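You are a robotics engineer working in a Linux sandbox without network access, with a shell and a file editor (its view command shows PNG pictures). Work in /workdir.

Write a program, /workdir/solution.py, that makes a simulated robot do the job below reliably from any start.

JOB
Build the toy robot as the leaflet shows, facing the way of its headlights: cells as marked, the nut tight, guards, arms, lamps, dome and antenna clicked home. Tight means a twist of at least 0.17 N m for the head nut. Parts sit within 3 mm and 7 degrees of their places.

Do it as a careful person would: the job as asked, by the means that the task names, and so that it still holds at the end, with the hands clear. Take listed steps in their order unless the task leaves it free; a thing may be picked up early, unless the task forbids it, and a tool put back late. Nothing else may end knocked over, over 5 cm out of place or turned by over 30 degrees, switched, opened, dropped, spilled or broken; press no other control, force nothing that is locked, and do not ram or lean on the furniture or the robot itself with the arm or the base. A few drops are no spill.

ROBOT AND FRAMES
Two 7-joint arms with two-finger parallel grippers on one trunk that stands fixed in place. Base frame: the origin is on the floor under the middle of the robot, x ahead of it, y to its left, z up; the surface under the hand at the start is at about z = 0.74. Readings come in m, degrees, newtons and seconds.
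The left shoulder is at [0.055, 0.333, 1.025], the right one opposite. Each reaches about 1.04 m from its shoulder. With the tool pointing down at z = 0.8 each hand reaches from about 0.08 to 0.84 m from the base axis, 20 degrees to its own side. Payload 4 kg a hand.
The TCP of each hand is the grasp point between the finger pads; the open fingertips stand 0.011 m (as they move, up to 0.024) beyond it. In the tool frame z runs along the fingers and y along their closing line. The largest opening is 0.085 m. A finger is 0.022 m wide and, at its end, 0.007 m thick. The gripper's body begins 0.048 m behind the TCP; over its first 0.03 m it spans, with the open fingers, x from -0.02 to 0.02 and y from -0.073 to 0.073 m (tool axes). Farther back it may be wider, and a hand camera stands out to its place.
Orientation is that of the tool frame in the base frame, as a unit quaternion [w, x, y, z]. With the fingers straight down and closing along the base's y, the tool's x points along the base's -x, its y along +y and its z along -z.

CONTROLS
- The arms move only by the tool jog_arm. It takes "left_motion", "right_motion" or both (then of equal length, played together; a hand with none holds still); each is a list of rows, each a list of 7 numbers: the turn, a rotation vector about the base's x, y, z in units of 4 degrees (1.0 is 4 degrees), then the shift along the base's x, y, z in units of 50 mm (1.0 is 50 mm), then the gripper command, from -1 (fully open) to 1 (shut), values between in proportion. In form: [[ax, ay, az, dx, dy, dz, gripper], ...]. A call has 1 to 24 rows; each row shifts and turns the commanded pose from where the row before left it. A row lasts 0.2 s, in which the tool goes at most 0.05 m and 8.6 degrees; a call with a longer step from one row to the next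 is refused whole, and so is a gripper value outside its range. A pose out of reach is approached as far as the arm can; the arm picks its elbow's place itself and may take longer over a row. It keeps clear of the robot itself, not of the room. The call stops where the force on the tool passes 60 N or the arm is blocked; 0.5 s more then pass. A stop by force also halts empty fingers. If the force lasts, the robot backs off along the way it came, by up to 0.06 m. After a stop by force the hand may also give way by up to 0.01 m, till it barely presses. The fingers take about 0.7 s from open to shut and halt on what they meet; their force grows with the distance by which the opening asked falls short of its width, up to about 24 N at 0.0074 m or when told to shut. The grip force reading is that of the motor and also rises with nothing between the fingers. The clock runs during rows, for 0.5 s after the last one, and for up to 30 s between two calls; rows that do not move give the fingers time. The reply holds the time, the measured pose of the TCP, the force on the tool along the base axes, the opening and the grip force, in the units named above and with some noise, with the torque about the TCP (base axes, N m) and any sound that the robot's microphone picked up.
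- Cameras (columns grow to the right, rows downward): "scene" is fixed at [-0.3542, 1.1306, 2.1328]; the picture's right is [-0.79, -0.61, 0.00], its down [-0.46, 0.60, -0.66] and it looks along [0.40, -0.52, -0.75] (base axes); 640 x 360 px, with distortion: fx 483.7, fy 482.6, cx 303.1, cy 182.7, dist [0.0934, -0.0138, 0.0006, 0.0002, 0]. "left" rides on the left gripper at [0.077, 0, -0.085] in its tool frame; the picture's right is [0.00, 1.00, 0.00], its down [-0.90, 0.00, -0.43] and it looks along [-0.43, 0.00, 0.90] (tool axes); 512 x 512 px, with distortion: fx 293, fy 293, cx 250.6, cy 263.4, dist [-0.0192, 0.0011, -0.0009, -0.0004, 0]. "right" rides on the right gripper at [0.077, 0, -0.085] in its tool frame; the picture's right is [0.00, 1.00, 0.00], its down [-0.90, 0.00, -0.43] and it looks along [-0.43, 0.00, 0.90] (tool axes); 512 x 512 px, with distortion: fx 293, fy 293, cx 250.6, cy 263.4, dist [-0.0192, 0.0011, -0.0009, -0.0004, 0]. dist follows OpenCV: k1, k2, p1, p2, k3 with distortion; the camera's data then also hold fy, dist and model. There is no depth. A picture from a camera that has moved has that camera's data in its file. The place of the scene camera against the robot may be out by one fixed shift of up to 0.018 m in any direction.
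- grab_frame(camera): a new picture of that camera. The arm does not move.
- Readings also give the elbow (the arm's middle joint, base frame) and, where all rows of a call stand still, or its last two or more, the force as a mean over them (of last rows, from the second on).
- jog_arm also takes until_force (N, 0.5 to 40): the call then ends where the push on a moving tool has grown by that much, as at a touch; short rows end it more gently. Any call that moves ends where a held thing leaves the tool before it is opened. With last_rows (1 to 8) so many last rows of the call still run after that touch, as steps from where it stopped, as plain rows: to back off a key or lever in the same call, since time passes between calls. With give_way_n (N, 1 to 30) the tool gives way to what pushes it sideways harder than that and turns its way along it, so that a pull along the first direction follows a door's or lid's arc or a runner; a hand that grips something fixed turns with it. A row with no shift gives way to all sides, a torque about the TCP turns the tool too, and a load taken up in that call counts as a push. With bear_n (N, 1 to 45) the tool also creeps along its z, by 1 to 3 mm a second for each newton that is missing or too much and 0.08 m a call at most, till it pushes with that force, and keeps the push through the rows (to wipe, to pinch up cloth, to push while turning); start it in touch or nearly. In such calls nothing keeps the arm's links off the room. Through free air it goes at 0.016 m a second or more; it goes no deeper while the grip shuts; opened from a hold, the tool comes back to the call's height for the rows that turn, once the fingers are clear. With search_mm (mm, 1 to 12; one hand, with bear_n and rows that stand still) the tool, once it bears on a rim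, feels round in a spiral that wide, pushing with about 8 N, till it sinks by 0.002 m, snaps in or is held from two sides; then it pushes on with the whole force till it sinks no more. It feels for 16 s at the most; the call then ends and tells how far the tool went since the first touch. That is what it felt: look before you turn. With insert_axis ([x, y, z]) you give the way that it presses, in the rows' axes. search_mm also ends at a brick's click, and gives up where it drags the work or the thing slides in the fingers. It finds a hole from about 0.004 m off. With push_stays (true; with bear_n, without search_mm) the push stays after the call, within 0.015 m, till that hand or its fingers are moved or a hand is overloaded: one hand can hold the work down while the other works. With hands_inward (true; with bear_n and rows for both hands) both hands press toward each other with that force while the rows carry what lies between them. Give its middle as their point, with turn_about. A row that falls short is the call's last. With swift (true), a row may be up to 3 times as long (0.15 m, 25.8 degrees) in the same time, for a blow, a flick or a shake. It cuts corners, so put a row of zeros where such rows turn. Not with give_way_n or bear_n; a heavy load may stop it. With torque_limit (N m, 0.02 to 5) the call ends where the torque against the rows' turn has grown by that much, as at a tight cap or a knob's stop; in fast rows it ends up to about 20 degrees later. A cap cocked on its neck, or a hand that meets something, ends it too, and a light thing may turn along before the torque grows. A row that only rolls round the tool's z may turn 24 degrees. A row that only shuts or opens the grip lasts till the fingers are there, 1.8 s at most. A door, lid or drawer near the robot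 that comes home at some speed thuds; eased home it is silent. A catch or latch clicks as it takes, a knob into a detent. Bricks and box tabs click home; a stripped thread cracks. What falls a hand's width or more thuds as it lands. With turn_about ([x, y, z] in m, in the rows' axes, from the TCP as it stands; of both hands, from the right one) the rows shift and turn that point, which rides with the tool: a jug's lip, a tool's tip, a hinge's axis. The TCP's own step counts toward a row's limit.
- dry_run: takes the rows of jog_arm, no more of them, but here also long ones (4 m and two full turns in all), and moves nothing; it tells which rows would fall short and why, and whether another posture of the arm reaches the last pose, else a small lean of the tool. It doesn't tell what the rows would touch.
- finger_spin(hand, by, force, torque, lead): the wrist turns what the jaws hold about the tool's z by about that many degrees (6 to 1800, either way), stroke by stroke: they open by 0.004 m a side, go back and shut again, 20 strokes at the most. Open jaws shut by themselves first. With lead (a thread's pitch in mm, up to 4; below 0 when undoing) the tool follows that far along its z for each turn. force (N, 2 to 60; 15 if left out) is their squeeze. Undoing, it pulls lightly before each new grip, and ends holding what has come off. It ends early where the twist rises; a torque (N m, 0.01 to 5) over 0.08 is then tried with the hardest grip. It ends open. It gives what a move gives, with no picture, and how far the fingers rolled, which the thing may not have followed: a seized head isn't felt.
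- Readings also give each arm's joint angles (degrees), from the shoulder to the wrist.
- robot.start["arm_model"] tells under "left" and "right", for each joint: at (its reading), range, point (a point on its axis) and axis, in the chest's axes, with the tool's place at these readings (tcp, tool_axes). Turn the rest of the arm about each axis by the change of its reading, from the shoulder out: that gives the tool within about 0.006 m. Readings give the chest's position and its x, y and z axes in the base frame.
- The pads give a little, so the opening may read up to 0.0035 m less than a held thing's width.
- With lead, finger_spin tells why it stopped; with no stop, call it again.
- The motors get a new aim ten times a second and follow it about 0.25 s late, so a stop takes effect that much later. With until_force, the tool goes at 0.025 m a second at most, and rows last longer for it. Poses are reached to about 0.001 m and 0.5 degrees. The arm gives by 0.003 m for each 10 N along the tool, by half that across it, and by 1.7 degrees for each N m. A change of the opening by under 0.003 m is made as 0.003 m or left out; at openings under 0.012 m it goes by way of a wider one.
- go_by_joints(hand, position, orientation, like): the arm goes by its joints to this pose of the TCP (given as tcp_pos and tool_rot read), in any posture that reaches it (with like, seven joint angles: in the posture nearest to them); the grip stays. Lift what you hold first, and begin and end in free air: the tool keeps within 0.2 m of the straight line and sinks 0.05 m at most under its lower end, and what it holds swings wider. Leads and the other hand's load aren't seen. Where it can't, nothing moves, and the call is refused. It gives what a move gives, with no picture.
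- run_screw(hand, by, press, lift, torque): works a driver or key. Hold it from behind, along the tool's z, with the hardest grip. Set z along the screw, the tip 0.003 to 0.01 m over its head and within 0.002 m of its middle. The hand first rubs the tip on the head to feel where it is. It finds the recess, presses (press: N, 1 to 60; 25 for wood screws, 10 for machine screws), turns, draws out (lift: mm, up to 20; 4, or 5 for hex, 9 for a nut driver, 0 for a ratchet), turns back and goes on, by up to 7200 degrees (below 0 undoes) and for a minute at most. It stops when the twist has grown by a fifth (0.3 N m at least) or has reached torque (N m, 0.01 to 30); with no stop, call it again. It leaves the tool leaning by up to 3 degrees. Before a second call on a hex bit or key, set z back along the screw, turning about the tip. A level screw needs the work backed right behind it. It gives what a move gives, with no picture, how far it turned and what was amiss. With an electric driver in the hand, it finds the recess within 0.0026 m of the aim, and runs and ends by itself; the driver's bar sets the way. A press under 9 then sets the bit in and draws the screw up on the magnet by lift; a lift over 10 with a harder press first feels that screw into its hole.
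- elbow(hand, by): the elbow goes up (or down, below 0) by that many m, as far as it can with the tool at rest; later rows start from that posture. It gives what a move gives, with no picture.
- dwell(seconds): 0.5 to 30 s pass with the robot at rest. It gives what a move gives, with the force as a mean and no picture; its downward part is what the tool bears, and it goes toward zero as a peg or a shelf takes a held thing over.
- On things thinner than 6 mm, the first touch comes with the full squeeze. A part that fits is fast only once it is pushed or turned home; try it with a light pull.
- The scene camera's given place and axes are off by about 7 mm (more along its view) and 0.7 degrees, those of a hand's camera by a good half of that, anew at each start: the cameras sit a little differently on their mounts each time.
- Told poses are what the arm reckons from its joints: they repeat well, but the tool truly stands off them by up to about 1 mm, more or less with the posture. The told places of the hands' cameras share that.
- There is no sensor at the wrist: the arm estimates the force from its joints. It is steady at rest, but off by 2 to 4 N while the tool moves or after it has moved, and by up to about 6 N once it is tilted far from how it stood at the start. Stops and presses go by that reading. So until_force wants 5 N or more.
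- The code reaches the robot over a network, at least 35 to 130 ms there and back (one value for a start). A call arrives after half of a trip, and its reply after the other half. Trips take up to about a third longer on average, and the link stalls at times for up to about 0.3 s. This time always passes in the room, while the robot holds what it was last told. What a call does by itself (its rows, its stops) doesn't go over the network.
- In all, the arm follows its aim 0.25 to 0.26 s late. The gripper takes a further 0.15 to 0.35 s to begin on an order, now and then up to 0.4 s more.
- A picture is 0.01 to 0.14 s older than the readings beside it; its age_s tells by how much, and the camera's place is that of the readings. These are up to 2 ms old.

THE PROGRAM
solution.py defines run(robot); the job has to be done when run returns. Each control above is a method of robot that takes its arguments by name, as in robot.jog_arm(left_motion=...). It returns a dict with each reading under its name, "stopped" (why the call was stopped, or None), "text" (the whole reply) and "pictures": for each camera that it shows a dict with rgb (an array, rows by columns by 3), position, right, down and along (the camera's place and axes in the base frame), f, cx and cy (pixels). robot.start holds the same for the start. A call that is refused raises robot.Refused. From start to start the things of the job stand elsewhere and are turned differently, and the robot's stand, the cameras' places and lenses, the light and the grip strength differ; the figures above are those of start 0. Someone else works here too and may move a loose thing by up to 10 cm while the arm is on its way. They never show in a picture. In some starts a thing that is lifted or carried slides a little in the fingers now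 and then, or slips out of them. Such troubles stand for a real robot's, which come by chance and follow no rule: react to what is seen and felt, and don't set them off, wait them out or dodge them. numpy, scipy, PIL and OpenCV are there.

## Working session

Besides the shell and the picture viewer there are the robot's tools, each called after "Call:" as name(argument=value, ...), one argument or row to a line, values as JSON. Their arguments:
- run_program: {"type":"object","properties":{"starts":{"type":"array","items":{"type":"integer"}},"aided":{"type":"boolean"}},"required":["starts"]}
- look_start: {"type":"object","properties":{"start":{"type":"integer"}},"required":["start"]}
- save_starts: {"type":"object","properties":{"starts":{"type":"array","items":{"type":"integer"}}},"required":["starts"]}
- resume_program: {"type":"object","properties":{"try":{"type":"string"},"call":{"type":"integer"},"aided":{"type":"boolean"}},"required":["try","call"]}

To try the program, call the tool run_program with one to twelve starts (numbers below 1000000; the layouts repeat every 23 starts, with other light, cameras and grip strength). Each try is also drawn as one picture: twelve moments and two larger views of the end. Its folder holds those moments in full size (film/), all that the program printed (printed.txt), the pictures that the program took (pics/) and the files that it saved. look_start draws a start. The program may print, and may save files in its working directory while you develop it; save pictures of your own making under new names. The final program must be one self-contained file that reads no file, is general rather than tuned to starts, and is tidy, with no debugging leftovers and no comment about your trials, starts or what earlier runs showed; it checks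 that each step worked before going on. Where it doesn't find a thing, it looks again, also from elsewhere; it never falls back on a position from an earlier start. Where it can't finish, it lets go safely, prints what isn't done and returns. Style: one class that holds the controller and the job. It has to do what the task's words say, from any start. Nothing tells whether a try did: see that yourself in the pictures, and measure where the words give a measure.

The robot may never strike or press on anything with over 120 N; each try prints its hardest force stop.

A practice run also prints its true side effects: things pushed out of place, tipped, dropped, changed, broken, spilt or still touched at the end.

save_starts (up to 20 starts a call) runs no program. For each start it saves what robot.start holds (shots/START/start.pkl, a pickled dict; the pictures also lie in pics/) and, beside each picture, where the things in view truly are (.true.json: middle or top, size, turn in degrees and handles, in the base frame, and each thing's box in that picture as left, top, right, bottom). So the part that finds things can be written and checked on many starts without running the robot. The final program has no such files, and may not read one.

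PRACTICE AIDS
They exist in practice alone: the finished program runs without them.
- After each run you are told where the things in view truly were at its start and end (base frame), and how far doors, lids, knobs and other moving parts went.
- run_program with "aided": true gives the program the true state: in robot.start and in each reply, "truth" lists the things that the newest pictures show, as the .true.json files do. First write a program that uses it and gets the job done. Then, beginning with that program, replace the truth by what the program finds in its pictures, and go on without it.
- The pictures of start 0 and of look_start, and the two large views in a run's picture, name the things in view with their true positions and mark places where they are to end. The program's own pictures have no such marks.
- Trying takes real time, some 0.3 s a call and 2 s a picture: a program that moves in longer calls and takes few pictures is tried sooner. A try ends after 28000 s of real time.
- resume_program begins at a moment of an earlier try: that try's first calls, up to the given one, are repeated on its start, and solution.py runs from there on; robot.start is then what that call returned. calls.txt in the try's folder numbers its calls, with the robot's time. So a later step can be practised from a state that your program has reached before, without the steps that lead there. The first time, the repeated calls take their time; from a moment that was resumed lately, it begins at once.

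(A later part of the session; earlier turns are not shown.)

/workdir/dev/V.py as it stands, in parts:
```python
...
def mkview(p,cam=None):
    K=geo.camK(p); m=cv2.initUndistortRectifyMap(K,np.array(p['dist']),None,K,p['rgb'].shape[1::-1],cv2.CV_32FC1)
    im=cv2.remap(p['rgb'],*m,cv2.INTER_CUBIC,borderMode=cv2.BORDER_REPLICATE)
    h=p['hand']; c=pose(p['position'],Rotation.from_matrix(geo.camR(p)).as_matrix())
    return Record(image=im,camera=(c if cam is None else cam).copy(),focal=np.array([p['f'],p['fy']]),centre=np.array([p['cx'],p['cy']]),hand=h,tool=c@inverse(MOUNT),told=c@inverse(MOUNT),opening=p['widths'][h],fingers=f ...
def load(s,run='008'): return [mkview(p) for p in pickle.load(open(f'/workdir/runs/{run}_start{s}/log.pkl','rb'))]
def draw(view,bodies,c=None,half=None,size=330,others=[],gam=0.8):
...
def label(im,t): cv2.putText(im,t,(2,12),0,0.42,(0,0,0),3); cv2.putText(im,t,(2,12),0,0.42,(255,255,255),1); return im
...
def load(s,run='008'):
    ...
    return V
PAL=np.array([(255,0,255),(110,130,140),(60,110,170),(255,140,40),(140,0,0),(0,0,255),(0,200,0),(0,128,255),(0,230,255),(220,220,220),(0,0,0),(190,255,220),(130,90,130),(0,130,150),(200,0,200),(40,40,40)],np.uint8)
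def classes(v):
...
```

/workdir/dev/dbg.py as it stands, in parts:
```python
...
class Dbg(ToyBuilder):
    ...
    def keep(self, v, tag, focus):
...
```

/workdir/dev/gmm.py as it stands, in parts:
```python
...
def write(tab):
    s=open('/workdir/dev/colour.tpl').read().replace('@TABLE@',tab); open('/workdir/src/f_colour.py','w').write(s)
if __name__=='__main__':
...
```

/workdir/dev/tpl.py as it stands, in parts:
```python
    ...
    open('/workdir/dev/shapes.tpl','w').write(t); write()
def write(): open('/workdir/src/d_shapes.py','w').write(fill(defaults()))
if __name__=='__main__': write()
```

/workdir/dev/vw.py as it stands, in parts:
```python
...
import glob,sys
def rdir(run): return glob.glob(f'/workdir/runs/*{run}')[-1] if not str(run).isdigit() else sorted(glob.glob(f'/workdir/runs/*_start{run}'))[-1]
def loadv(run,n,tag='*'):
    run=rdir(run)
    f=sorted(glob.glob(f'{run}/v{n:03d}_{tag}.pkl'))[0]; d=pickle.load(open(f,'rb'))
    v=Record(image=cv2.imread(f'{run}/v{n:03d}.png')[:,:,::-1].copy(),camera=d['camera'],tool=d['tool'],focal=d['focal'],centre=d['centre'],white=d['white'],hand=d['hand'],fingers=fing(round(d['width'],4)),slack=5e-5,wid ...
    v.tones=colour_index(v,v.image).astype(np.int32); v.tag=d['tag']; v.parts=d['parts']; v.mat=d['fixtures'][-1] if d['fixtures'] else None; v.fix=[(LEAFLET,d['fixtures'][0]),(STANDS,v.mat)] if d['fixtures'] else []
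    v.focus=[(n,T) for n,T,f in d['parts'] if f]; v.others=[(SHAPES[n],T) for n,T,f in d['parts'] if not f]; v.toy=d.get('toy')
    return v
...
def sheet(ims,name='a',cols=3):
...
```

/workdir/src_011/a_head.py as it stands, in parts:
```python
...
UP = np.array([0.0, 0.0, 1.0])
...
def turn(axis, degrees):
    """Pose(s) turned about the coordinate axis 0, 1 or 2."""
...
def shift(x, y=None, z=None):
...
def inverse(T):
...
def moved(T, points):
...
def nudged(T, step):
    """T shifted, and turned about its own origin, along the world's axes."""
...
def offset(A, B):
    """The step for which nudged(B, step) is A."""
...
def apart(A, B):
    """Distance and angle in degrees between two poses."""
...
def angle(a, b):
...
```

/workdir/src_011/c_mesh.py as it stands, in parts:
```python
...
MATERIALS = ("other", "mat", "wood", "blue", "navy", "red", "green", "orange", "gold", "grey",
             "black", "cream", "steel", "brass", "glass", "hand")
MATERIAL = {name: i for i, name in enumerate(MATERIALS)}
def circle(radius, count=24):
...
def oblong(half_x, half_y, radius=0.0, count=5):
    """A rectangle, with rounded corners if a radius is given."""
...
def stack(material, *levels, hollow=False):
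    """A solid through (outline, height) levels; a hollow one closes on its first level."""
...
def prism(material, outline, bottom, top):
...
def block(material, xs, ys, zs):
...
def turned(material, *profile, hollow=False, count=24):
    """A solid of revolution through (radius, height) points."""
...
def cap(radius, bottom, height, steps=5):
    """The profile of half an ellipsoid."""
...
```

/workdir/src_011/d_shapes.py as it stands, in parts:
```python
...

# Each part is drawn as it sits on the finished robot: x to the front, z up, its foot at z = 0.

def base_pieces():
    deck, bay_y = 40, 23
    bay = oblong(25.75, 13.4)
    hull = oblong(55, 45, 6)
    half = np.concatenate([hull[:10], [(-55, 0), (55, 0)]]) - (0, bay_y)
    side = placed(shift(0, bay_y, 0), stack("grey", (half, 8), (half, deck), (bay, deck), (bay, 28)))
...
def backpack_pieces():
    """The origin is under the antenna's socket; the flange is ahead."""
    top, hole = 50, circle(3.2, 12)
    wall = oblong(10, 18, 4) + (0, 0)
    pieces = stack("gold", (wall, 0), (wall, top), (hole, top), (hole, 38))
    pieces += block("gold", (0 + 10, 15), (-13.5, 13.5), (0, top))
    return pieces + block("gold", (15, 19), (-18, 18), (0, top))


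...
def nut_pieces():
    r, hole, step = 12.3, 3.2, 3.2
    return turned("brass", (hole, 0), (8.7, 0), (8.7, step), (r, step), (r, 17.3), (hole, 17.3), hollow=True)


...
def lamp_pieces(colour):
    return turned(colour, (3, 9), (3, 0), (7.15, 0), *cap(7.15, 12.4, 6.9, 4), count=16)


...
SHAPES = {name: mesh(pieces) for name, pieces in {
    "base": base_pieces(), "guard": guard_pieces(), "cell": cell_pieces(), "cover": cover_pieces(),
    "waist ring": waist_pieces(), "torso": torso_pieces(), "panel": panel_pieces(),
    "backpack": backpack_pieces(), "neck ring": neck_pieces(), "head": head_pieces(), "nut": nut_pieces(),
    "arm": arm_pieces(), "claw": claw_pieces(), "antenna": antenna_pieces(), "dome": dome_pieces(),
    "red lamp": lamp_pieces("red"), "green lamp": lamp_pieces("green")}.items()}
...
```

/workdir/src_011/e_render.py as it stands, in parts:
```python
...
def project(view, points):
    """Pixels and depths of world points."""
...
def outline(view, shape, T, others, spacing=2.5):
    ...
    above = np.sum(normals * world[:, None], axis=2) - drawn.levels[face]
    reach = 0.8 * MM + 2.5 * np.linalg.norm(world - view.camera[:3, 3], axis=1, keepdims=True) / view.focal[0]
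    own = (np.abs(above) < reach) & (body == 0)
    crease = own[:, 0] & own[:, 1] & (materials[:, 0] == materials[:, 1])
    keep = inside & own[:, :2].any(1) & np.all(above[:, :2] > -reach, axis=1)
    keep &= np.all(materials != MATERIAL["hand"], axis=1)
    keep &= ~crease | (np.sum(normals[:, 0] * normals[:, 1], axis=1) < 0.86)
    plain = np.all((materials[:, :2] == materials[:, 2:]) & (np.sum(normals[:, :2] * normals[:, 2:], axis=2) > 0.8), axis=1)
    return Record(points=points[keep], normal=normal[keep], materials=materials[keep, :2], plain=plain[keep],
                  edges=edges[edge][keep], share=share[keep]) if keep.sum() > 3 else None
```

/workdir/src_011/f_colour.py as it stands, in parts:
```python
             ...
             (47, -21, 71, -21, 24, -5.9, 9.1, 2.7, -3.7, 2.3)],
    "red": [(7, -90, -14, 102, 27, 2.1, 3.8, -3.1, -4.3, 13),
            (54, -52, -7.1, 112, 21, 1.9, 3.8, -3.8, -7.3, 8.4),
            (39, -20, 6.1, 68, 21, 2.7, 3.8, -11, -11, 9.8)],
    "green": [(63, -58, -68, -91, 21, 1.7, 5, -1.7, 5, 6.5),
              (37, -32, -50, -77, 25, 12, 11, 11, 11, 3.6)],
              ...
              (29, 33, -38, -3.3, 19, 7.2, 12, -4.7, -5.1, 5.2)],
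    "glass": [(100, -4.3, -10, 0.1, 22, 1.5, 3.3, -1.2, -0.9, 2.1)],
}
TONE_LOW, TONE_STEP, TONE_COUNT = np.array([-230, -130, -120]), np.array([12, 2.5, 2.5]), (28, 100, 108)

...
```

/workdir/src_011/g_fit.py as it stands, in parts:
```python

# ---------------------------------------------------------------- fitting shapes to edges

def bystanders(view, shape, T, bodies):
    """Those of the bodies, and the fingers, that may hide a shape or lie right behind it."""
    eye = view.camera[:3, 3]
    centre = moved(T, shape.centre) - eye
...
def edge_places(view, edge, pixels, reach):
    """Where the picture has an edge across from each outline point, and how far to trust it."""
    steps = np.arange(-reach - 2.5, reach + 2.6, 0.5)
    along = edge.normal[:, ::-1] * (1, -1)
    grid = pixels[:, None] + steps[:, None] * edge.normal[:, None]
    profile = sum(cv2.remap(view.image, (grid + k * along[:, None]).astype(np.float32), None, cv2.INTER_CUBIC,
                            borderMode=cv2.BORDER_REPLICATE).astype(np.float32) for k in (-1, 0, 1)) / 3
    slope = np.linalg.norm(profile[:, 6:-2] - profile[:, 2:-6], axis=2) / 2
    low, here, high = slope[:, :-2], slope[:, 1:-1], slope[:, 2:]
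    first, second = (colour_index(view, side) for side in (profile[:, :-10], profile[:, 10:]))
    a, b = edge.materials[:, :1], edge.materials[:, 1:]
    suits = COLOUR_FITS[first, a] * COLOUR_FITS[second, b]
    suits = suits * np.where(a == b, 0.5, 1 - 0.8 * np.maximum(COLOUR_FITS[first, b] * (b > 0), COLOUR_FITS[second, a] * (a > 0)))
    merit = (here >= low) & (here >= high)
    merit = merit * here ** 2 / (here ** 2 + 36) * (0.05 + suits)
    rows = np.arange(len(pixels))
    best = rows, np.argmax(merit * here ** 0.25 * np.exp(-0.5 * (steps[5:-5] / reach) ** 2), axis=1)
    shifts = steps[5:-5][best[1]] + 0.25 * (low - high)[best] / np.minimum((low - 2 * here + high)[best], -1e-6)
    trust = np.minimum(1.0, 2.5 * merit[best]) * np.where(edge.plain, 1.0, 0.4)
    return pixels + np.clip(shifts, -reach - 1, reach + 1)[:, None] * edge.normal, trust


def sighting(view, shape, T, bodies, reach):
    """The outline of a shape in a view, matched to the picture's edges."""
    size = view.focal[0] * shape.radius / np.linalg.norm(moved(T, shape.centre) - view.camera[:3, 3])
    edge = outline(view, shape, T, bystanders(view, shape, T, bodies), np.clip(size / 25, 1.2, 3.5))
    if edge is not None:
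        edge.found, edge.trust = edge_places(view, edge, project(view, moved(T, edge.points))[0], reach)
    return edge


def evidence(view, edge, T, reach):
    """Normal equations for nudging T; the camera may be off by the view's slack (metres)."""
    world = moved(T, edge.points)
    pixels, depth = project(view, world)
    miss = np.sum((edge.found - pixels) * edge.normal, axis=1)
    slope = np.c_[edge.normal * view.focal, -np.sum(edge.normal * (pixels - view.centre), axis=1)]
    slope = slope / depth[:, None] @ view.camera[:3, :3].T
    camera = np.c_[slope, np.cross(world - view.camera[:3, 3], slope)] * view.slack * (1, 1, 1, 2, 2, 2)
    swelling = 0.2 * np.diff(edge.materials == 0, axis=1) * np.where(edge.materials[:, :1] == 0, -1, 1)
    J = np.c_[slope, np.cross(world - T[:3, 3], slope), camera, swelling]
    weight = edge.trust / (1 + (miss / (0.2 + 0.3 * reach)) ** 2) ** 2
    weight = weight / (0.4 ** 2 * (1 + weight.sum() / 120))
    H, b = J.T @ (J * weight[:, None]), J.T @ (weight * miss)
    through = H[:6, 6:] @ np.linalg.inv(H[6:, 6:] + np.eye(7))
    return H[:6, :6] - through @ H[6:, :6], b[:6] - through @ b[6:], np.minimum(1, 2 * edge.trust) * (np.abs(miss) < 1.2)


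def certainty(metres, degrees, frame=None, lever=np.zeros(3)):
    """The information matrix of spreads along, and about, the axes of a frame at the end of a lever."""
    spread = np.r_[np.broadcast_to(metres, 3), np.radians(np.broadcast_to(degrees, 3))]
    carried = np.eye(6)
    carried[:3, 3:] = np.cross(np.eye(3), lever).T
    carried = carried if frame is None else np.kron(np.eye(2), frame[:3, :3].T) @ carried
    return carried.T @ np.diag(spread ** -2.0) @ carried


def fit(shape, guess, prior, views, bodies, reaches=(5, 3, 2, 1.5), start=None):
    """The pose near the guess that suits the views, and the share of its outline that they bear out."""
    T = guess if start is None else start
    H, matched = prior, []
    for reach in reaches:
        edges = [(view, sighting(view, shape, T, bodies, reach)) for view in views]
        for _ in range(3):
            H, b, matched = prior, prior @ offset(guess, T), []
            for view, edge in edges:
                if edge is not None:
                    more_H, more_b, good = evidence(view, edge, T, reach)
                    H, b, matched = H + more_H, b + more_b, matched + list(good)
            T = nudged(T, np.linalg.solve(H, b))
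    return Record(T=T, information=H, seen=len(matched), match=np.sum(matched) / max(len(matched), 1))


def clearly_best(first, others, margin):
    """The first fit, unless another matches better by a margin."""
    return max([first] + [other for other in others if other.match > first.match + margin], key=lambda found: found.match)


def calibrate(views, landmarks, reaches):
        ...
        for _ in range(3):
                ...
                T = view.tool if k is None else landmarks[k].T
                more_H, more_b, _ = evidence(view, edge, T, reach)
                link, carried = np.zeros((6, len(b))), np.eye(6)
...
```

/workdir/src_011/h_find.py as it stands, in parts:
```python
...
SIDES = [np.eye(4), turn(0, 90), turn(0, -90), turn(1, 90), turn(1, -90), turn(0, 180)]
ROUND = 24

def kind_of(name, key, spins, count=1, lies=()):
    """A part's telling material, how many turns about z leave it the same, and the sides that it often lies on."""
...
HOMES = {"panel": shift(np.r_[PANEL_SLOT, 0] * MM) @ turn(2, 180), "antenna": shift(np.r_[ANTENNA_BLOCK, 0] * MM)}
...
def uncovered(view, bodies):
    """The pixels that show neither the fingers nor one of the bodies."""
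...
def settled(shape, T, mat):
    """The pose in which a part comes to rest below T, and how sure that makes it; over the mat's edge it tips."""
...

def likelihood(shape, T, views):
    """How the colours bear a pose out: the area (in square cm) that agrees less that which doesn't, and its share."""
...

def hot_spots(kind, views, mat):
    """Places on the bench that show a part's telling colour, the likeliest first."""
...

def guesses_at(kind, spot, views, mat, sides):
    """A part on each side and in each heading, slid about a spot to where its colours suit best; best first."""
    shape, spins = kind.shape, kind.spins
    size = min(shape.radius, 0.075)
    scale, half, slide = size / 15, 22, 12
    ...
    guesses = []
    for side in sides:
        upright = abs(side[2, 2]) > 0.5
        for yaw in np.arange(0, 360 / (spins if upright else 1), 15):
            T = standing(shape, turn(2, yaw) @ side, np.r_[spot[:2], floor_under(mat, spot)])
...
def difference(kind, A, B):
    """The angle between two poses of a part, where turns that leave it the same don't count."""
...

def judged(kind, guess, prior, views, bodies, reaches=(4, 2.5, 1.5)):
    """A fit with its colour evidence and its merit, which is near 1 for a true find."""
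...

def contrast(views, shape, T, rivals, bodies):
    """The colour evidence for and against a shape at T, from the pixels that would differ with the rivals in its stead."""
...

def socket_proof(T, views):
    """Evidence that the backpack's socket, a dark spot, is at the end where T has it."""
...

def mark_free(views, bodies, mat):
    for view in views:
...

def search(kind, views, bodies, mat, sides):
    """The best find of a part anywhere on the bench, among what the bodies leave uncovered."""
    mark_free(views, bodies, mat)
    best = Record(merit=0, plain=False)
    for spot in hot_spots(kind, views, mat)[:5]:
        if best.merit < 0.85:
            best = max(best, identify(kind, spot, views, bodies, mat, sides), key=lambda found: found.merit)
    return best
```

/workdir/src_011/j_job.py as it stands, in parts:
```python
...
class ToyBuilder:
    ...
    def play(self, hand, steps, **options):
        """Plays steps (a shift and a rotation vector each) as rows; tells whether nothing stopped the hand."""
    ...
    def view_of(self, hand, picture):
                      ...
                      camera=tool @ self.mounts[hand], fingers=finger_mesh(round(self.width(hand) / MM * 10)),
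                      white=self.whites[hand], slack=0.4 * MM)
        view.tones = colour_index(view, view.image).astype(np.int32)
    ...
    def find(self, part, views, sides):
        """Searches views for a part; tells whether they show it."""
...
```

```bash
cd /workdir; python - <<'E'
import re
def sub(f,a,b,n=1):
    s=open(f).read(); assert s.count(a)>=1,(f,a); open(f,'w').write(s.replace(a,b) if n==0 else s.replace(a,b,n))
sub('src/c_mesh.py','"glass", "hand")','"glass", "hole", "hand")')
d='src/d_shapes.py'
sub(d,'''# Each part is drawn as it sits on the finished robot: x to the front, z up, its foot at z = 0.
''','''# Each part is drawn as it sits on the finished robot: x to the front, z up, its foot at z = 0.

def bore(radius, bottom, top):
    """The darkness in a narrow hole."""
    return turned("hole", (radius, bottom + 0.1), (radius, top - 0.1), count=12)

''')
sub(d,'''    top, hole = 50, circle(3.2, 12)
    wall = oblong(10, 18, 4) + (0, 0)
    pieces = stack("gold", (wall, 0), (wall, top), (hole, top), (hole, 38))
    pieces += block("gold", (0 + 10, 15), (-13.5, 13.5), (0, top))
    return pieces + block("gold", (15, 19), (-18, 18), (0, top))''','''    top = 50
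    pieces = prism("gold", oblong(10, 18, 4), 0, top) + bore(3, 38, top + 0.2)
    return pieces + block("gold", (10, 15), (-13.5, 13.5), (0, top)) + block("gold", (15, 19), (-18, 18), (0, top))''')
sub(d,'''    r, hole, step = 12.3, 3.2, 3.2
    return turned("brass", (hole, 0), (8.7, 0), (8.7, step), (r, step), (r, 17.3), (hole, 17.3), hollow=True)''','''    r, step = 12.3, 3.2
    return turned("brass", (8.7, 0), (8.7, step), (r, step), (r, 17.3)) + bore(3, -0.2, 17.5)''')
sub(d,'''    return turned(colour, (3, 9), (3, 0), (7.15, 0), *cap(7.15, 12.4, 6.9, 4), count=16)''','''    return turned(colour, (7.15, 0), *cap(7.15, 12.4, 6.9, 4), count=16) + bore(2.9, -0.2, 9)''')
f='src/f_colour.py'
sub(f,'''    "red": [(7, -90, -14, 102, 27, 2.1, 3.8, -3.1, -4.3, 13),''','''    "red": [(4, -145, -12, 80, 25, 0, 6, 4, -3, 16),
            (7, -90, -14, 102, 27, 2.1, 3.8, -3.1, -4.3, 13),''')
sub(f,'''    "green": [(63, -58,''','''    "green": [(6, -135, -60, -56, 27, -3, 9, -5, 4, 9),
              (63, -58,''')
sub(f,'''    "glass": [(100, -4.3, -10, 0.1, 22, 1.5, 3.3, -1.2, -0.9, 2.1)],
''','''    "glass": [(100, -4.3, -10, 0.1, 22, 1.5, 3.3, -1.2, -0.9, 2.1)],
    "hole": [(100, -200, -20, 15, 17, -7, 15, 0, 0, 35)],
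''')
e='src/e_render.py'
sub(e,'''    return Record(points=points[keep], normal=normal[keep], materials=materials[keep, :2], plain=plain[keep],
                  edges=edges[edge][keep], share=share[keep]) if keep.sum() > 3 else None''','''    return Record(points=points[keep], normal=normal[keep], materials=materials[keep, :2], plain=plain[keep],
                  spacing=spacing) if keep.sum() > 3 else None''')
g='src/g_fit.py'
s=open(g).read()
a=s.index('    trust = np.minimum(1.0, 2.5 * merit[best])'); b=s.index('def sighting')
s=s[:a]+'''    return pixels + np.clip(shifts, -reach - 1, reach + 1)[:, None] * edge.normal, np.minimum(1.0, 2.5 * merit[best])


'''+s[b:]
a=s.index('def evidence'); b=s.index('def certainty')
s=s[:a]+'''def misses(view, edge, T):
    """By how many pixels the picture's edges lie off an outline, and how that changes with the pose of the shape,
    with the play of the camera, and with a swelling of the shape."""
    world = moved(T, edge.points)
    pixels, depth = project(view, world)
    slope = np.c_[edge.normal * view.focal, -np.sum(edge.normal * (pixels - view.centre), axis=1)]
    slope = slope / depth[:, None] @ view.camera[:3, :3].T
    camera = np.c_[slope, np.cross(world - view.camera[:3, 3], slope)] * view.slack * PLAY
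    swelling = 0.2 * np.diff(np.int8(edge.materials == 0), axis=1)
    miss = np.sum((edge.found - pixels) * edge.normal, axis=1) - swelling[:, 0] * view.play[6]
    return miss, np.c_[slope, np.cross(world - T[:3, 3], slope), camera, swelling]


def evidence(view, edge, T, reach):
    """Normal equations for nudging T, and the change of the view's play that goes with a nudge."""
    miss, J = misses(view, edge, T)
    weight = edge.trust * np.where(edge.plain, 1.0, 0.4) / (1 + (miss / (0.2 + 0.3 * reach)) ** 2) ** 2
    weight = weight / (0.4 ** 2 * (1 + weight.sum() / 120))
    H, b = J.T @ (J * weight[:, None]), J.T @ (weight * miss)
    coupled = np.linalg.solve(H[6:, 6:] + np.eye(7), np.c_[H[6:, :6], b[6:] - view.play])
    return H[:6, :6] - H[:6, 6:] @ coupled[:, :6], b[:6] - H[:6, 6:] @ coupled[:, 6], coupled


def support(view, edge, T):
    """The log odds that the picture shows an outline; how many of its points show, and how many should."""
    miss = misses(view, edge, T)[0]
    crease = edge.materials[:, 0] == edge.materials[:, 1]
    faint = np.where(crease | ~edge.plain, 0.6, 0.2)
    odds = np.log(faint + (1 - faint) * edge.trust * 5 * np.exp(-0.5 * (miss / 0.6) ** 2))
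    weight = np.where(crease, 0.3, 1.0)
    return (odds.sum() * edge.spacing / 2.5 - view.play @ view.play / 2,
            weight @ (np.minimum(1, 2 * edge.trust) * (np.abs(miss) < 1.2)), weight.sum())


'''+s[b:]
a=s.index('def fit('); b=s.index('def clearly_best')
s=s[:a]+'''def fit(shape, guess, prior, views, bodies, reaches=(5, 3, 2, 1.5), start=None):
    """The pose near the guess that suits the views, with their support and the share of its outline that they match.
    It comes with copies of the views whose cameras have taken up their slack."""
    T, views = guess if start is None else start, [Record(**vars(view)) for view in views]
    for reach in reaches:
        edges = [(view, edge) for view in views if (edge := sighting(view, shape, T, bodies, reach)) is not None]
        for _ in range(3):
            terms = [evidence(view, edge, T, reach) for view, edge in edges]
            H = prior + sum(term[0] for term in terms)
            step = np.linalg.solve(H, prior @ offset(guess, T) + sum(term[1] for term in terms))
            T = nudged(T, step)
            for (view, _), (_, _, coupled) in zip(edges, terms):
                change = coupled @ np.r_[-step, 1]
                view.play, view.camera = view.play + change, nudged(view.camera, -change[:6] * view.slack * PLAY)
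    odds, shown, seen = sum((np.array(support(view, edge, T)) for view, edge in edges), np.zeros(3))
    return Record(T=T, information=H, views=views, support=odds, seen=seen, match=shown / max(seen, 1))


'''+s[b:]
s=s.replace('''# ---------------------------------------------------------------- fitting shapes to edges
''','''# ---------------------------------------------------------------- fitting shapes to edges

PLAY = np.array([1, 1, 1, 2, 2, 2])  # a camera's shift (m) and turn (rad) for each metre of its slack

''')
open(g,'w').write(s)
E
sed -i 's/slack=5e-5,/slack=5e-5,play=np.zeros(7),/' dev/vw.py; sed -i 's/slack=0.0005)/slack=0.0005,play=np.zeros(7))/' dev/V.py; sed -i 's/(200,0,200),(40,40,40)\]/(200,0,200),(90,0,90),(40,40,40)]/' dev/V.py; sed -i 's/white=self.whites\[hand\], slack=0.4 \* MM)/white=self.whites[hand], slack=0.4 * MM, play=np.zeros(7))/' src/j_job.py; grep -n "\.edges\b\|\.share\b" dev/*.py | head
```

```text
dev/dbg.py:119:                say('  v%d CHECK %s %s fast=%s %s m=%.2f share %.2f ev %.0f' % (v.n, step.label, r, part.fast, d6(f.T, seat, self.toy['base'].T), f.match, f.share, f.evidence)); self.keep(v, 'check', part)
dev/dims.py:55:                J=np.zeros((len(r),N)); dP=(1-o.share)*D[:,o.edges[:,0]]+o.share*D[:,o.edges[:,1]]
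dev/dims2.py:54:                dP=(1-o.share)*D[:,o.edges[:,0]]+o.share*D[:,o.edges[:,1]]
```

```bash
cd /workdir; for d in runs/01[01]*; do echo $d $(grep -c "^  take" $d/log.txt) takes; grep -B4 -A6 "slipped" $d/log.txt | grep "slipped\|recovered\|  take\|#.*left the\|thud" | cut -c1-230; done
```

```text
runs/010_start32 44 takes
runs/010_start35 8 takes
runs/010_start48 36 takes
runs/010_start51 30 takes
runs/010_start53 52 takes
runs/010_start57 52 takes
runs/011_start69 45 takes
runs/011_start80 71 takes
  take guard right cost 2.0 lean 9/9 open 34 at [0.35 0.   0.75] up 1->0 tip [19.  0.  5.]
      #49 t=93 jog_arm {} row 7 (right hand): the held thing left the tool; the commanded pose is now the measured one F=[-1.3 -1.3 -1.9] z=802.5 w=0.0 | 
  !! SETBACK RuntimeError('the guard slipped out of the fingers') ['fetch', 'take', 'take', 'glide', 'jog', 'play', '<genexpr>', 'call']
    recovered [0.35 0.   0.75] merit 1.06
  take guard left cost 2.0 lean 9/9 open 34 at [0.35 0.   0.75] up 0->0 tip [19.  0.  5.]
  taken w=23.1/23.0
  take claw right cost 2.7 lean 16/0 open 29 at [0.28 0.1  0.74] up 16->0 tip [-3. -0.  6.]
  taken w=18.2/18.0
      #837 t=1439 jog_arm {} row 10 (right hand): the held thing left the tool; the commanded pose is now the measured one F=[-1.1  1.   0.2] z=927.7 w=0.0 | heard: thud
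  !! SETBACK RuntimeError('the claw slipped out of the fingers') ['place', 'reach', 'travel', 'travel', 'jog', 'play', '<genexpr>', 'call']
    recovered [0.47 0.   0.75] merit 0.84
  take claw left cost 2.3 lean 9/9 open 29 at [0.47 0.   0.75] up 0->0 tip [-4. -0.  4.]
  take antenna right cost 2.2 lean 27/28 open 24 at [ 0.36 -0.25  0.75] up 0->1 tip [ 2.  0. 20.]
  taken w=13.5/13.5
      #1383 t=2243 jog_arm {} row 16 (right hand): the held thing left the tool; the commanded pose is now the measured one F=[ 1.5 -0.2 -0.4] z=878.6 w=0.0 | heard: thud
  !! SETBACK RuntimeError('the antenna slipped out of the fingers') ['place', 'reach', 'travel', 'travel', 'jog', 'play', '<genexpr>', 'call']
    recovered [ 0.42 -0.18  0.75] merit 0.86
  take antenna right cost 2.7 lean 1/91 open 24 at [ 0.42 -0.18  0.75] up 91->1 tip [ 3.  0. 26.]
  taken w=13.5/13.5
runs/011_start81 61 takes
  take cell right cost 3.2 lean 15/45 open 61 at [0.28 0.42 0.76] up 90->90 tip [ 8. -3.  0.]
  taken w=49.9/50.0
      #152 t=243 jog_arm {} row 6 (right hand): the held thing left the tool; the commanded pose is now the measured one F=[-0.2 -0.3 -0.1] z=854.4 w=38.4 | 
  !! SETBACK RuntimeError('the cell slipped out of the fingers') ['place', 'reach', 'travel', 'travel', 'jog', 'play', '<genexpr>', 'call', 'call']
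    recovered [0.27 0.43 0.76] merit 0.95
  take cell left cost 3.0 lean 23/53 open 61 at [0.27 0.43 0.76] up 90->90 tip [-6. -1.  0.]
  taken w=49.9/50.0
  take waist ring left cost 2.3 lean 45/45 open 56 at [0.3  0.1  0.75] up 1->0 tip [ 6.  0. 11.]
      #242 t=395 jog_arm {} row 7 (left hand): the held thing left the tool; the commanded pose is now the measured one F=[ 1.   3.3 -1.6] z=799.8 w=34.6 | 
  !! SETBACK RuntimeError('the waist ring slipped out of the fingers') ['fetch', 'take', 'take', 'glide', 'jog', 'play', '<genexpr>', 'call', 'call']
    recovered [0.3  0.1  0.75] merit 1.07
  take waist ring right cost 3.2 lean 36/36 open 56 at [0.3  0.1  0.75] up 0->0 tip [ 4.  0. 10.]
  taken w=46.1/45.5
  take torso left cost 1.7 lean 9/9 open 57 at [0.45 0.21 0.75] up 0->0 tip [-0. 24. 53.]
  taken w=46.1/46.0
      #306 t=508 jog_arm {} row 6 (left hand): the held thing left the tool; the commanded pose is now the measured one F=[ 0.1  1.  -2. ] z=896.4 w=35.2 | 
  !! SETBACK RuntimeError('the torso slipped out of the fingers') ['place', 'reach', 'travel', 'travel', 'jog', 'play', '<genexpr>', 'call', 'call']
    recovered [0.45 0.15 0.75] merit 0.94
  take torso right cost 1.7 lean 9/9 open 57 at [0.45 0.15 0.75] up 0->0 tip [ 0. 24. 53.]
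  taken w=46.1/46.0
  take antenna left cost 2.5 lean 27/28 open 24 at [ 0.31 -0.37  0.75] up 0->1 tip [-0.  0. 21.]
  taken w=13.4/13.5
  !! SETBACK RuntimeError('the antenna slipped out of the fingers') ['place', 'reach', 'travel', 'travel', 'jog', 'play', '<genexpr>', 'call']
    recovered [ 0.36 -0.3   0.75] merit 0.79
```

```bash
cd /workdir; python - <<'E'
def sub(f,a,b,n=1):
    s=open(f).read(); assert s.count(a)>=1,(f,a); open(f,'w').write(s.replace(a,b) if n==0 else s.replace(a,b,n))
def cut(f,a,b,new):
    s=open(f).read(); i=s.index(a); j=s.index(b,i) if b else len(s); open(f,'w').write(s[:i]+new+s[j:])
h='src/h_find.py'
cut(h,'def likelihood','def hot_spots','')
cut(h,'def guesses_at','    shape, spins = kind','''def guesses_at(kind, spot, views, mat, sides):
    """A part on each side and in each heading, slid about a spot to where its colours suit best; best first."""
''')
sub(h,'''    shape, spins = kind.shape, kind.spins
    size''','''    shape = kind.shape
    size''')
sub(h,'''    for side in sides:
        upright = abs(side[2, 2]) > 0.5
        for yaw in np.arange(0, 360 / (spins if upright else 1), 15):''','''    for side in sides:
        for yaw in np.arange(0, 360 / (kind.spins if abs(side[2, 2]) > 0.9 else 1), 15):''')
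cut(h,'def judged','def contrast','')
cut(h,'def socket_proof','def mark_free','''def judged(shape, guess, prior, views, bodies, reaches=(4, 2.5, 1.5), start=None):
    """A fit with its colour evidence, its score in log odds, and its merit, which is near 1 for a true find."""
    found = fit(shape, guess, prior, views, bodies, reaches, start)
    pro, contra = contrast(found.views, shape, found.T, [], bodies)
    strayed = offset(found.T, guess)
    found.share, found.evidence = pro / (pro + contra + 1), pro + contra
    found.score = found.support + 0.15 * (pro - contra) - strayed @ prior @ strayed / 2
    found.merit = (found.match + found.share) / 1.2 - 0.5
    return found


def lead_of(best, rivals):
    """How far a score is ahead of its rivals, in units of what chance makes of it; it is plain beyond 1."""
    return (best.score - max([0] + [rival.score for rival in rivals])) / np.sqrt(2 * abs(best.score) + 20)


def twin_proof(kind, found, bodies):
    """Evidence that a part is as it was found, not as its twin; it is plain beyond 1 or -1."""
    twin, plain = TWINS[kind.name]
    return np.subtract(*contrast(found.views, kind.shape, found.T, [(kind.shape, found.T @ twin)], bodies)) / plain


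def identify(kind, spot, views, bodies, mat, sides, known=()):
    """The pose at a spot that the views bear out best, with its lead; their free pixels must be marked."""
    twin = TWINS[kind.name][0] if kind.name in TWINS else kind.reversal
    differs = lambda A, B: min(difference(kind, A, B), difference(kind, A @ twin, B)) > 30
    judge = lambda T: judged(kind.shape, *settled(kind.shape, T, mat), views, bodies)
    guesses, rivals = guesses_at(kind, spot, views, mat, sides), []
    for k, T in enumerate(guesses):
        new_side = all(angle(T[2, :3], other[2, :3]) > 30 for other in rivals)
        if all(differs(T, other) for other in rivals) and (new_side or len(rivals) < 4 and k < 40):
            rivals.append(T)
    fits = [judge(T) for T in [*known, *rivals]]
    best = max(fits, key=lambda found: found.score)
    pivot = shift(moved(best.T, kind.shape.centre))
    fits += [judge(pivot @ turn(2, yaw) @ inverse(pivot) @ best.T) for yaw in (-12, 12, 180)]
    best = max(fits, key=lambda found: found.score)
    lead = lead_of(best, [found for found in fits if differs(found.T, best.T)])
    if kind.name in TWINS:
        proof = twin_proof(kind, best, bodies)
        best, lead = judge(best.T @ twin) if proof < 0 else best, min(lead, abs(proof))
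    elif best.T[2, 2] < -0.5:
        best.T = best.T @ twin
    best.lead = lead
    return best


''')
cut(h,'def kind_of','HOMES =','''def come_to_rest(shape, side):
    """The orientation into which a shape falls from one of its sides."""
    tips = turn(2, np.arange(0, 360, 30)) @ turn(1, 1) @ turn(2, -np.arange(0, 360, 30))
    for _ in range(40):
        tries = np.r_[[side], tips @ side]
        side = tries[np.argmin(np.max(tries[:, 2, :3] @ (shape.middle - shape.corners).T, axis=1) + 3e-5 * (np.arange(13) > 0))]
    return side


def kind_of(name, key, spins, count=1, common=(), reversible=False):
    """A part's telling material, how many turns about z leave it the same, the sides that it can lie on and that it
    often lies on, and whether it is the same upside down."""
    shape = SHAPES[name]
    rests = [come_to_rest(shape, side) for side in SIDES]
    stable = [k for k in ((0, 1, 5) if spins == ROUND else range(6)) if angle(rests[k][2, :3], SIDES[k][2, :3]) < 38]
    return Record(name=name, shape=shape, key=MATERIAL[key], spins=spins, count=count, sides=[rests[k] for k in stable],
                  common=[rests[k] for k in (0, *common)],
                  reversal=shift(2 * shape.centre[2] * UP) @ SIDES[5] if reversible else np.eye(4))


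KINDS = {row[0]: kind_of(*row) for row in (
    ("base", "grey", 1), ("torso", "blue", 1), ("cover", "blue", 2), ("head", "grey", 1), ("guard", "red", 2, 2),
    ("panel", "cream", 1), ("antenna", "red", ROUND), ("waist ring", "black", ROUND, 1, (), True), ("arm", "black", 1, 2, (1, 2)),
    ("cell", "navy", ROUND, 2, (1,)), ("dome", "orange", ROUND), ("backpack", "gold", 1, 1, (1, 2, 3, 4)),
    ("neck ring", "brass", ROUND, 1, (), True), ("nut", "brass", ROUND, 1, (1, 5)), ("claw", "red", 1, 2, (), True),
    ("green lamp", "green", ROUND, 1, (1,)), ("red lamp", "red", ROUND, 1, (1,)))}
# Turns that leave a part's outline the same but not its face, and how much colour evidence tells the two apart.
TWINS = {"base": (turn(2, 180), 150), "torso": (turn(2, 180), 150), "head": (turn(2, 180), 150), "panel": (turn(2, 180), 60),
         "backpack": (shift(0, 0, 0.05) @ turn(0, 180), 8)}
''')
cut(h,'def search',None,'''def search(kind, views, bodies, mat, sides):
    """The best find of a part anywhere on the bench, among what the bodies leave uncovered."""
    mark_free(views, bodies, mat)
    best = Record(merit=0, lead=0)
    for spot in hot_spots(kind, views, mat)[:5]:
        if best.merit < 0.85:
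            best = max(best, identify(kind, spot, views, bodies, mat, sides), key=lambda found: found.merit)
    return best
''')
sub('src/g_fit.py','more_H, more_b, _ = evidence','more_H, more_b, _ = evidence')
E
cd dev; cat > h2.py <<'E'
from V import *
for n,k in KINDS.items(): print(n,[tuple(np.round(s[2,:3],2)) for s in k.sides], np.round(k.shape.middle*1000,1))
E
./py h2.py | sed 's/np.float64//g; s/[()]//g' | cut -c1-200
```

```text
base [0.0, 0.0, 1.0, 0.0, 1.0, 0.0, 0.0, -1.0, 0.0, -0.96, 0.0, -0.29, 0.96, -0.0, -0.29, 0.0, 0.0, -1.0] [ 0.8  0.  30.4]
torso [0.0, 0.0, 1.0, -0.0, 0.82, 0.57, 0.0, -0.82, 0.57, -1.0, 0.0, 0.0, 1.0, 0.0, 0.0, 0.0, 0.0, -1.0] [ 0.1  0.3 33.5]
cover [0.0, 0.0, 1.0, 0.0, 1.0, 0.0, 0.0, -1.0, 0.0, -1.0, 0.0, 0.0, 1.0, 0.0, 0.0, 0.0, 0.0, -1.0] [-0.2  0.1 16.2]
head [0.0, 0.0, 1.0, 0.0, 1.0, 0.0, 0.0, -1.0, 0.0, -1.0, 0.0, 0.0, 1.0, 0.0, 0.0, 0.0, 0.0, -1.0] [ 3.5  0.2 21. ]
guard [0.0, 0.0, 1.0, 0.0, 1.0, 0.0, 0.0, -1.0, 0.0, 0.0, 0.0, -1.0] [0.  0.1 5.1]
panel [0.0, 0.0, 1.0, 0.0, 1.0, 0.0, 0.0, -1.0, 0.0, -1.0, 0.0, 0.0, 1.0, 0.0, 0.0, 0.0, 0.0, -1.0] [ 0.4  0.  28.2]
antenna [0.0, 0.0, 1.0, -0.02, 1.0, -0.03, 0.0, 0.0, -1.0] [ 0.1  0.1 40.2]
waist ring [0.0, 0.0, 1.0, 0.0, 1.0, 0.0, 0.0, 0.0, -1.0] [-0.1 -0.1  9. ]
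arm [0.0, 0.0, 1.0, -0.03, 1.0, -0.01, -0.03, -1.0, -0.01, -1.0, 0.0, 0.0, 1.0, 0.0, 0.0, 0.02, 0.0, -1.0] [26.5 -0.   9.7]
cell [0.0, 0.0, 1.0, 0.0, 1.0, 0.0, 0.0, 0.0, -1.0] [-0.2 -0.   1.2]
dome [0.0, 0.0, 1.0, 0.0, 1.0, 0.0, 0.0, 0.0, -1.0] [-0.2  0.1 16. ]
backpack [0.0, 0.0, 1.0, 0.0, 1.0, 0.0, 0.0, -1.0, 0.0, -1.0, 0.0, 0.0, 1.0, 0.0, 0.0, 0.0, 0.0, -1.0] [ 8.   0.1 25.3]
neck ring [0.0, 0.0, 1.0, 0.0, 1.0, 0.0, 0.0, 0.0, -1.0] [-0.1  0.1  6.2]
nut [0.0, 0.0, 1.0, 0.0, 1.0, 0.0, 0.0, 0.0, -1.0] [0.2 0.3 9.2]
claw [0.0, 0.0, 1.0, 0.22, 0.97, 0.0, 0.22, -0.97, 0.0, -1.0, 0.0, 0.0, 1.0, 0.0, 0.0, 0.0, 0.0, -1.0] [12.4  0.   6. ]
green lamp [0.0, 0.0, 1.0, 0.0, 1.0, 0.0, 0.0, 0.0, -1.0] [ 0.1 -0.1  7.2]
red lamp [0.0, 0.0, 1.0, 0.0, 1.0, 0.0, 0.0, 0.0, -1.0] [ 0.1 -0.1  7.2]
```

```bash
cd /workdir; cat > dev/ed.py <<'E'
def sub(f,a,b,n=1):
    f='/workdir/'+f; s=open(f).read(); assert s.count(a)>=1,(f,a); open(f,'w').write(s.replace(a,b) if n==0 else s.replace(a,b,n))
def cut(f,a,b,new):
    f='/workdir/'+f; s=open(f).read(); i=s.index(a); j=s.index(b,i) if b else len(s); open(f,'w').write(s[:i]+new+s[j:])
A,Bk,C,D,Er,F,G,H,I,J=['src/'+n+'.py' for n in 'a_head b_kin c_mesh d_shapes e_render f_colour g_fit h_find i_room j_job'.split()]
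DBG='dev/dbg.py'
E
cd dev; python - <<'E'
from ed import *
cut(H,'def kind_of','# Turns that leave','''def kind_of(name, key, spins, common, rare, count=1, reversible=False):
    """A part's telling material, how many turns about z leave it the same, which of the SIDES it often lies on and
    which after a fall, and whether it is the same upside down."""
    shape = SHAPES[name]
    rests = [come_to_rest(shape, SIDES[int(k)]) for k in common + rare]
    return Record(name=name, shape=shape, key=MATERIAL[key], spins=spins, count=count, sides=rests, common=rests[:len(common)] or rests,
                  reversal=shift(2 * shape.centre[2] * UP) @ SIDES[5] if reversible else np.eye(4))


KINDS = {row[0]: kind_of(*row) for row in (
    ("base", "grey", 1, "0", ""), ("torso", "blue", 1, "0", "135"), ("cover", "blue", 2, "0", "135"), ("head", "grey", 1, "0", "35"),
    ("guard", "red", 2, "0", "15", 2), ("panel", "cream", 1, "", "4"), ("antenna", "red", ROUND, "", "1"),
    ("waist ring", "black", ROUND, "0", "1", 1, True), ("arm", "black", 1, "012", "35", 2), ("cell", "navy", ROUND, "01", "5", 2),
    ("dome", "orange", ROUND, "0", "15"), ("backpack", "gold", 1, "0134", ""), ("neck ring", "brass", ROUND, "0", "1", 1, True),
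    ("nut", "brass", ROUND, "015", ""), ("claw", "red", 1, "0", "134", 2, True),
    ("green lamp", "green", ROUND, "01", ""), ("red lamp", "red", ROUND, "01", ""))}
''')
E
cat > h3.py <<'E'
# re-identify saved inspect views, each alone
from vw import *
import glob,re
def cases(prefix='01[01]'):
    for f in sorted(glob.glob(f'/workdir/runs/{prefix}*/v*_inspect.pkl')): yield f.split('/')[-2],int(f.split('/')[-1][1:4])
def wanted(v):
    t=v.tag[:-8]
    for n in KINDS:
        if t.endswith(n): return n
    return 'base'
if __name__=='__main__':
    only=sys.argv[1:]; out=[]; last=None
    for run,n in cases():
        v=loadv(run,n); name=v.focus[0][0] if v.focus else wanted(v)
        if only and not any(o in name for o in only): continue
        kind=KINDS[name]; bodies=v.fix+v.others; v.slack=4e-4; mark_free([v],bodies,v.mat); t=time.time()
        if v.focus: T=v.focus[0][1]; spot=moved(T,kind.shape.middle); known=[T]
        else:
            T=None; known=[]; sp=hot_spots(kind,[v],v.mat)
            if not len(sp): print(run,n,name,'no spot'); continue
            spot=min(sp[:3],key=lambda p:np.linalg.norm(project(v,p)[0]-(256,230)))
        if name in HOMES and (T is None or T[2,2]>.9): continue
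        f=identify(kind,spot,[v],bodies,v.mat,kind.sides,known)
        d=-1 if T is None else min(difference(kind,f.T,T),difference(kind,f.T@kind.reversal,T))
        out.append((run,n,name,f.T,f.lead,f.merit,d,f.match,f.share,f.score))
        if f.lead<1 or d>20 or d<0 or f.merit<.75: print(run[4:],n,name,'lead %.2f merit %.2f m %.2f sh %.2f sc %.0f sup %.0f d %.0f up %.0f t %.1f'%(f.lead,f.merit,f.match,f.share,f.score,f.support,d,angle(f.T[:3,2],UP),time.time()-t),flush=True)
    pickle.dump(out,open('h3_%s.pkl'%(only[0] if only else 'all'),'wb')); print(len(out),'cases')
E
(./py h3.py lamp nut > h3a.txt 2>&1 &  ./py h3.py guard cell cover ring torso backpack head arm claw dome antenna base > h3b.txt 2>&1; wait); cat h3a.txt h3b.txt
```

```text
start53 86 green lamp lead -3.00 merit -0.34 m 0.20 sh 0.00 sc -25 sup -24 d 64 up 90 t 0.1
start53 93 red lamp lead 2.56 merit 1.16 m 0.99 sh 1.00 sc 137 sup 54 d 90 up 90 t 0.1
start57 53 nut lead 2.72 merit 1.04 m 0.86 sh 0.99 sc 192 sup 63 d 176 up 91 t 0.2
start80 70 nut lead 2.77 merit 1.13 m 0.97 sh 0.99 sc 209 sup 84 d -1 up 1 t 0.1
start80 73 nut lead 2.64 merit 1.14 m 0.97 sh 0.99 sc 210 sup 85 d 90 up 1 t 0.1
start80 74 nut lead 2.49 merit 1.14 m 0.98 sh 0.99 sc 215 sup 89 d -1 up 0 t 0.1
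start80 123 green lamp lead 2.16 merit 1.13 m 0.96 sh 1.00 sc 141 sup 75 d 179 up 91 t 0.1
start80 125 green lamp lead 1.80 merit 1.16 m 1.00 sh 1.00 sc 105 sup 37 d -1 up 90 t 0.1
start80 128 green lamp lead 1.66 merit 1.15 m 0.98 sh 1.00 sc 112 sup 65 d 179 up 90 t 0.1
start80 129 green lamp lead 2.04 merit 1.16 m 1.00 sh 1.00 sc 95 sup 44 d 88 up 89 t 0.1
start80 130 green lamp lead 2.78 merit 1.17 m 1.00 sh 1.00 sc 141 sup 59 d 179 up 90 t 0.1
start80 132 green lamp lead 1.69 merit 1.15 m 0.98 sh 1.00 sc 123 sup 70 d 178 up 90 t 0.1
start80 133 green lamp lead 3.05 merit 1.17 m 1.00 sh 1.00 sc 138 sup 56 d 177 up 90 t 0.1
start80 139 green lamp lead 0.76 merit 1.17 m 1.00 sh 1.00 sc 138 sup 61 d 0 up 90 t 0.1
start80 140 green lamp lead 2.60 merit 1.15 m 0.99 sh 1.00 sc 118 sup 54 d 91 up 89 t 0.1
start80 148 green lamp lead 3.91 merit 1.10 m 0.93 sh 1.00 sc 101 sup 34 d -1 up 4 t 0.1
start81 147 green lamp lead 0.74 merit 1.09 m 0.91 sh 1.00 sc 103 sup 56 d 68 up 90 t 0.1
start81 148 green lamp lead 0.69 merit 1.17 m 1.00 sh 1.00 sc 145 sup 58 d 1 up 84 t 0.1
start81 151 green lamp lead 1.35 merit 1.07 m 0.89 sh 1.00 sc 123 sup 51 d 162 up 85 t 0.1
start81 152 green lamp lead 1.66 merit 1.16 m 1.00 sh 1.00 sc 100 sup 47 d 161 up 87 t 0.1
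start81 153 green lamp lead 1.18 merit 1.07 m 0.88 sh 1.00 sc 105 sup 56 d 164 up 91 t 0.1
start81 154 green lamp lead 0.75 merit 1.17 m 1.00 sh 1.00 sc 140 sup 58 d 167 up 92 t 0.1
start81 160 green lamp lead 2.77 merit 1.10 m 0.92 sh 1.00 sc 142 sup 64 d 90 up 91 t 0.1
70 cases
start32 10 guard lead -2.86 merit 0.10 m 0.11 sh 0.61 sc -23 sup -93 d 93 up 91 t 0.2
start32 54 head lead 0.00 merit 0.96 m 0.77 sh 0.98 sc 1209 sup 226 d 180 up 0 t 0.3
start48 51 head lead 0.00 merit 1.11 m 0.93 sh 1.00 sc 1715 sup 402 d 1 up 0 t 0.3
start51 38 backpack lead 0.05 merit 1.12 m 0.95 sh 1.00 sc 920 sup 188 d 0 up 1 t 0.3
start51 47 neck ring lead -12.67 merit -0.44 m 0.06 sh 0.01 sc -331 sup -110 d 89 up 90 t 0.1
start53 44 backpack lead 2.95 merit 1.05 m 0.86 sh 1.00 sc 794 sup 158 d 180 up 90 t 0.3
start53 47 backpack lead 3.28 merit 1.13 m 0.95 sh 1.00 sc 755 sup 155 d 180 up 179 t 0.3
start53 60 head lead 0.00 merit 1.05 m 0.87 sh 0.98 sc 1559 sup 351 d 180 up 0 t 0.3
start57 49 head lead 0.00 merit 1.01 m 0.85 sh 0.96 sc 1260 sup 315 d 0 up 13 t 0.3
start69 37 backpack lead 3.44 merit 1.05 m 0.89 sh 0.97 sc 584 sup 159 d -1 up 0 t 0.3
start69 40 backpack lead 0.59 merit 1.16 m 1.00 sh 1.00 sc 532 sup 151 d 180 up 179 t 0.3
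start69 48 backpack lead 0.00 merit 1.15 m 0.98 sh 0.99 sc 566 sup 158 d 0 up 90 t 0.3
start69 49 backpack lead 0.42 merit 1.11 m 0.94 sh 1.00 sc 580 sup 161 d 1 up 90 t 0.3
start69 50 backpack lead -5.77 merit 0.48 m 0.95 sh 0.22 sc -75 sup 136 d 0 up 89 t 0.3
start69 52 backpack lead 0.00 merit 1.16 m 1.00 sh 0.99 sc 572 sup 166 d 0 up 90 t 0.3
start69 53 backpack lead -7.26 merit 0.47 m 0.95 sh 0.22 sc -114 sup 140 d 0 up 89 t 0.3
start69 55 backpack lead -6.73 merit 0.48 m 0.94 sh 0.24 sc -100 sup 138 d 0 up 89 t 0.3
start69 57 backpack lead 0.53 merit 1.15 m 0.98 sh 1.00 sc 1367 sup 235 d 180 up 179 t 0.3
start69 58 backpack lead 0.40 merit 1.16 m 0.99 sh 1.00 sc 499 sup 140 d 180 up 179 t 0.3
start69 59 backpack lead 0.43 merit 1.14 m 0.96 sh 1.00 sc 461 sup 155 d 180 up 180 t 0.3
start69 68 backpack lead 2.13 merit 1.11 m 0.93 sh 1.00 sc 874 sup 162 d 179 up 89 t 0.3
start69 69 backpack lead 0.14 merit 1.15 m 0.98 sh 1.00 sc 530 sup 137 d 1 up 90 t 0.3
start69 70 backpack lead 0.00 merit 0.98 m 0.77 sh 1.00 sc 555 sup 112 d 0 up 90 t 0.3
start69 71 backpack lead 0.00 merit 0.90 m 0.99 sh 0.69 sc 324 sup 161 d 0 up 89 t 0.3
start69 73 backpack lead 1.08 merit 1.15 m 0.98 sh 1.00 sc 1362 sup 232 d 180 up 180 t 0.3
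start69 74 backpack lead 0.87 merit 1.16 m 0.99 sh 1.00 sc 536 sup 151 d 180 up 179 t 0.3
start69 90 head lead 0.00 merit 1.01 m 0.87 sh 0.94 sc 1396 sup 317 d 0 up 0 t 0.3
start80 28 cover lead 1.30 merit 0.38 m 0.13 sh 0.92 sc 1609 sup -501 d -1 up 164 t 0.4
start80 55 head lead 0.00 merit 0.99 m 0.83 sh 0.96 sc 1407 sup 295 d 1 up 13 t 0.3
start80 57 head lead 0.00 merit 0.77 m 0.58 sh 0.94 sc 1087 sup 7 d -1 up 175 t 0.3
start80 60 head lead 0.00 merit 0.97 m 0.78 sh 0.98 sc 1475 sup 289 d 180 up 13 t 0.3
start80 83 arm lead 0.81 merit 0.95 m 0.76 sh 0.98 sc 345 sup 85 d 88 up 1 t 0.3
start80 116 claw lead 8.57 merit 0.96 m 0.76 sh 1.00 sc 395 sup 101 d -1 up 0 t 0.3
start81 69 head lead 0.00 merit 1.06 m 0.89 sh 0.99 sc 1648 sup 369 d 180 up 0 t 0.3
start81 71 head lead 0.00 merit 1.05 m 0.87 sh 0.99 sc 1678 sup 372 d 180 up 0 t 0.3
start81 84 head lead 0.00 merit 1.08 m 0.89 sh 1.00 sc 1698 sup 365 d 0 up 0 t 0.3
start81 86 head lead 0.00 merit 1.04 m 0.85 sh 1.00 sc 1494 sup 299 d 180 up 0 t 0.3
start81 99 head lead 0.00 merit 1.10 m 0.93 sh 1.00 sc 1925 sup 409 d 0 up 1 t 0.3
start81 101 head lead 0.00 merit 1.00 m 0.81 sh 1.00 sc 1557 sup 281 d 0 up 0 t 0.3
start81 114 head lead 0.00 merit 1.06 m 0.88 sh 1.00 sc 1504 sup 316 d 0 up 0 t 0.3
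start81 116 head lead 0.00 merit 0.99 m 0.79 sh 1.00 sc 1381 sup 257 d 0 up 0 t 0.3
171 cases
```

```bash
cd /workdir/dev; cat > h4.py <<'E'
from vw import *
R={}
for f in glob.glob('h3_*.pkl'):
    for r in pickle.load(open(f,'rb')): R[r[0][9:],r[1]]=r
ims=[]
for a in sys.argv[1:]:
    run,ns=a.split(':')
    for n in map(int,ns.split(',')):
        r=R[run,n]; v=loadv(run,n); sh=SHAPES[r[2]]
        ims.append(label(draw(v,[(sh,r[3])],None,sh.radius*1.4,266,gam=.7),f'{run} v{n} {r[2]} {r[4]:.1f}'))
sheet(ims,'a',6)
E
./py h4.py 53:86,44,47 32:10 51:47,38 69:50,53,40,57,58,73,68,71 80:28,57,83,139 81:147,148,151,154
```

```text
(no output)
```

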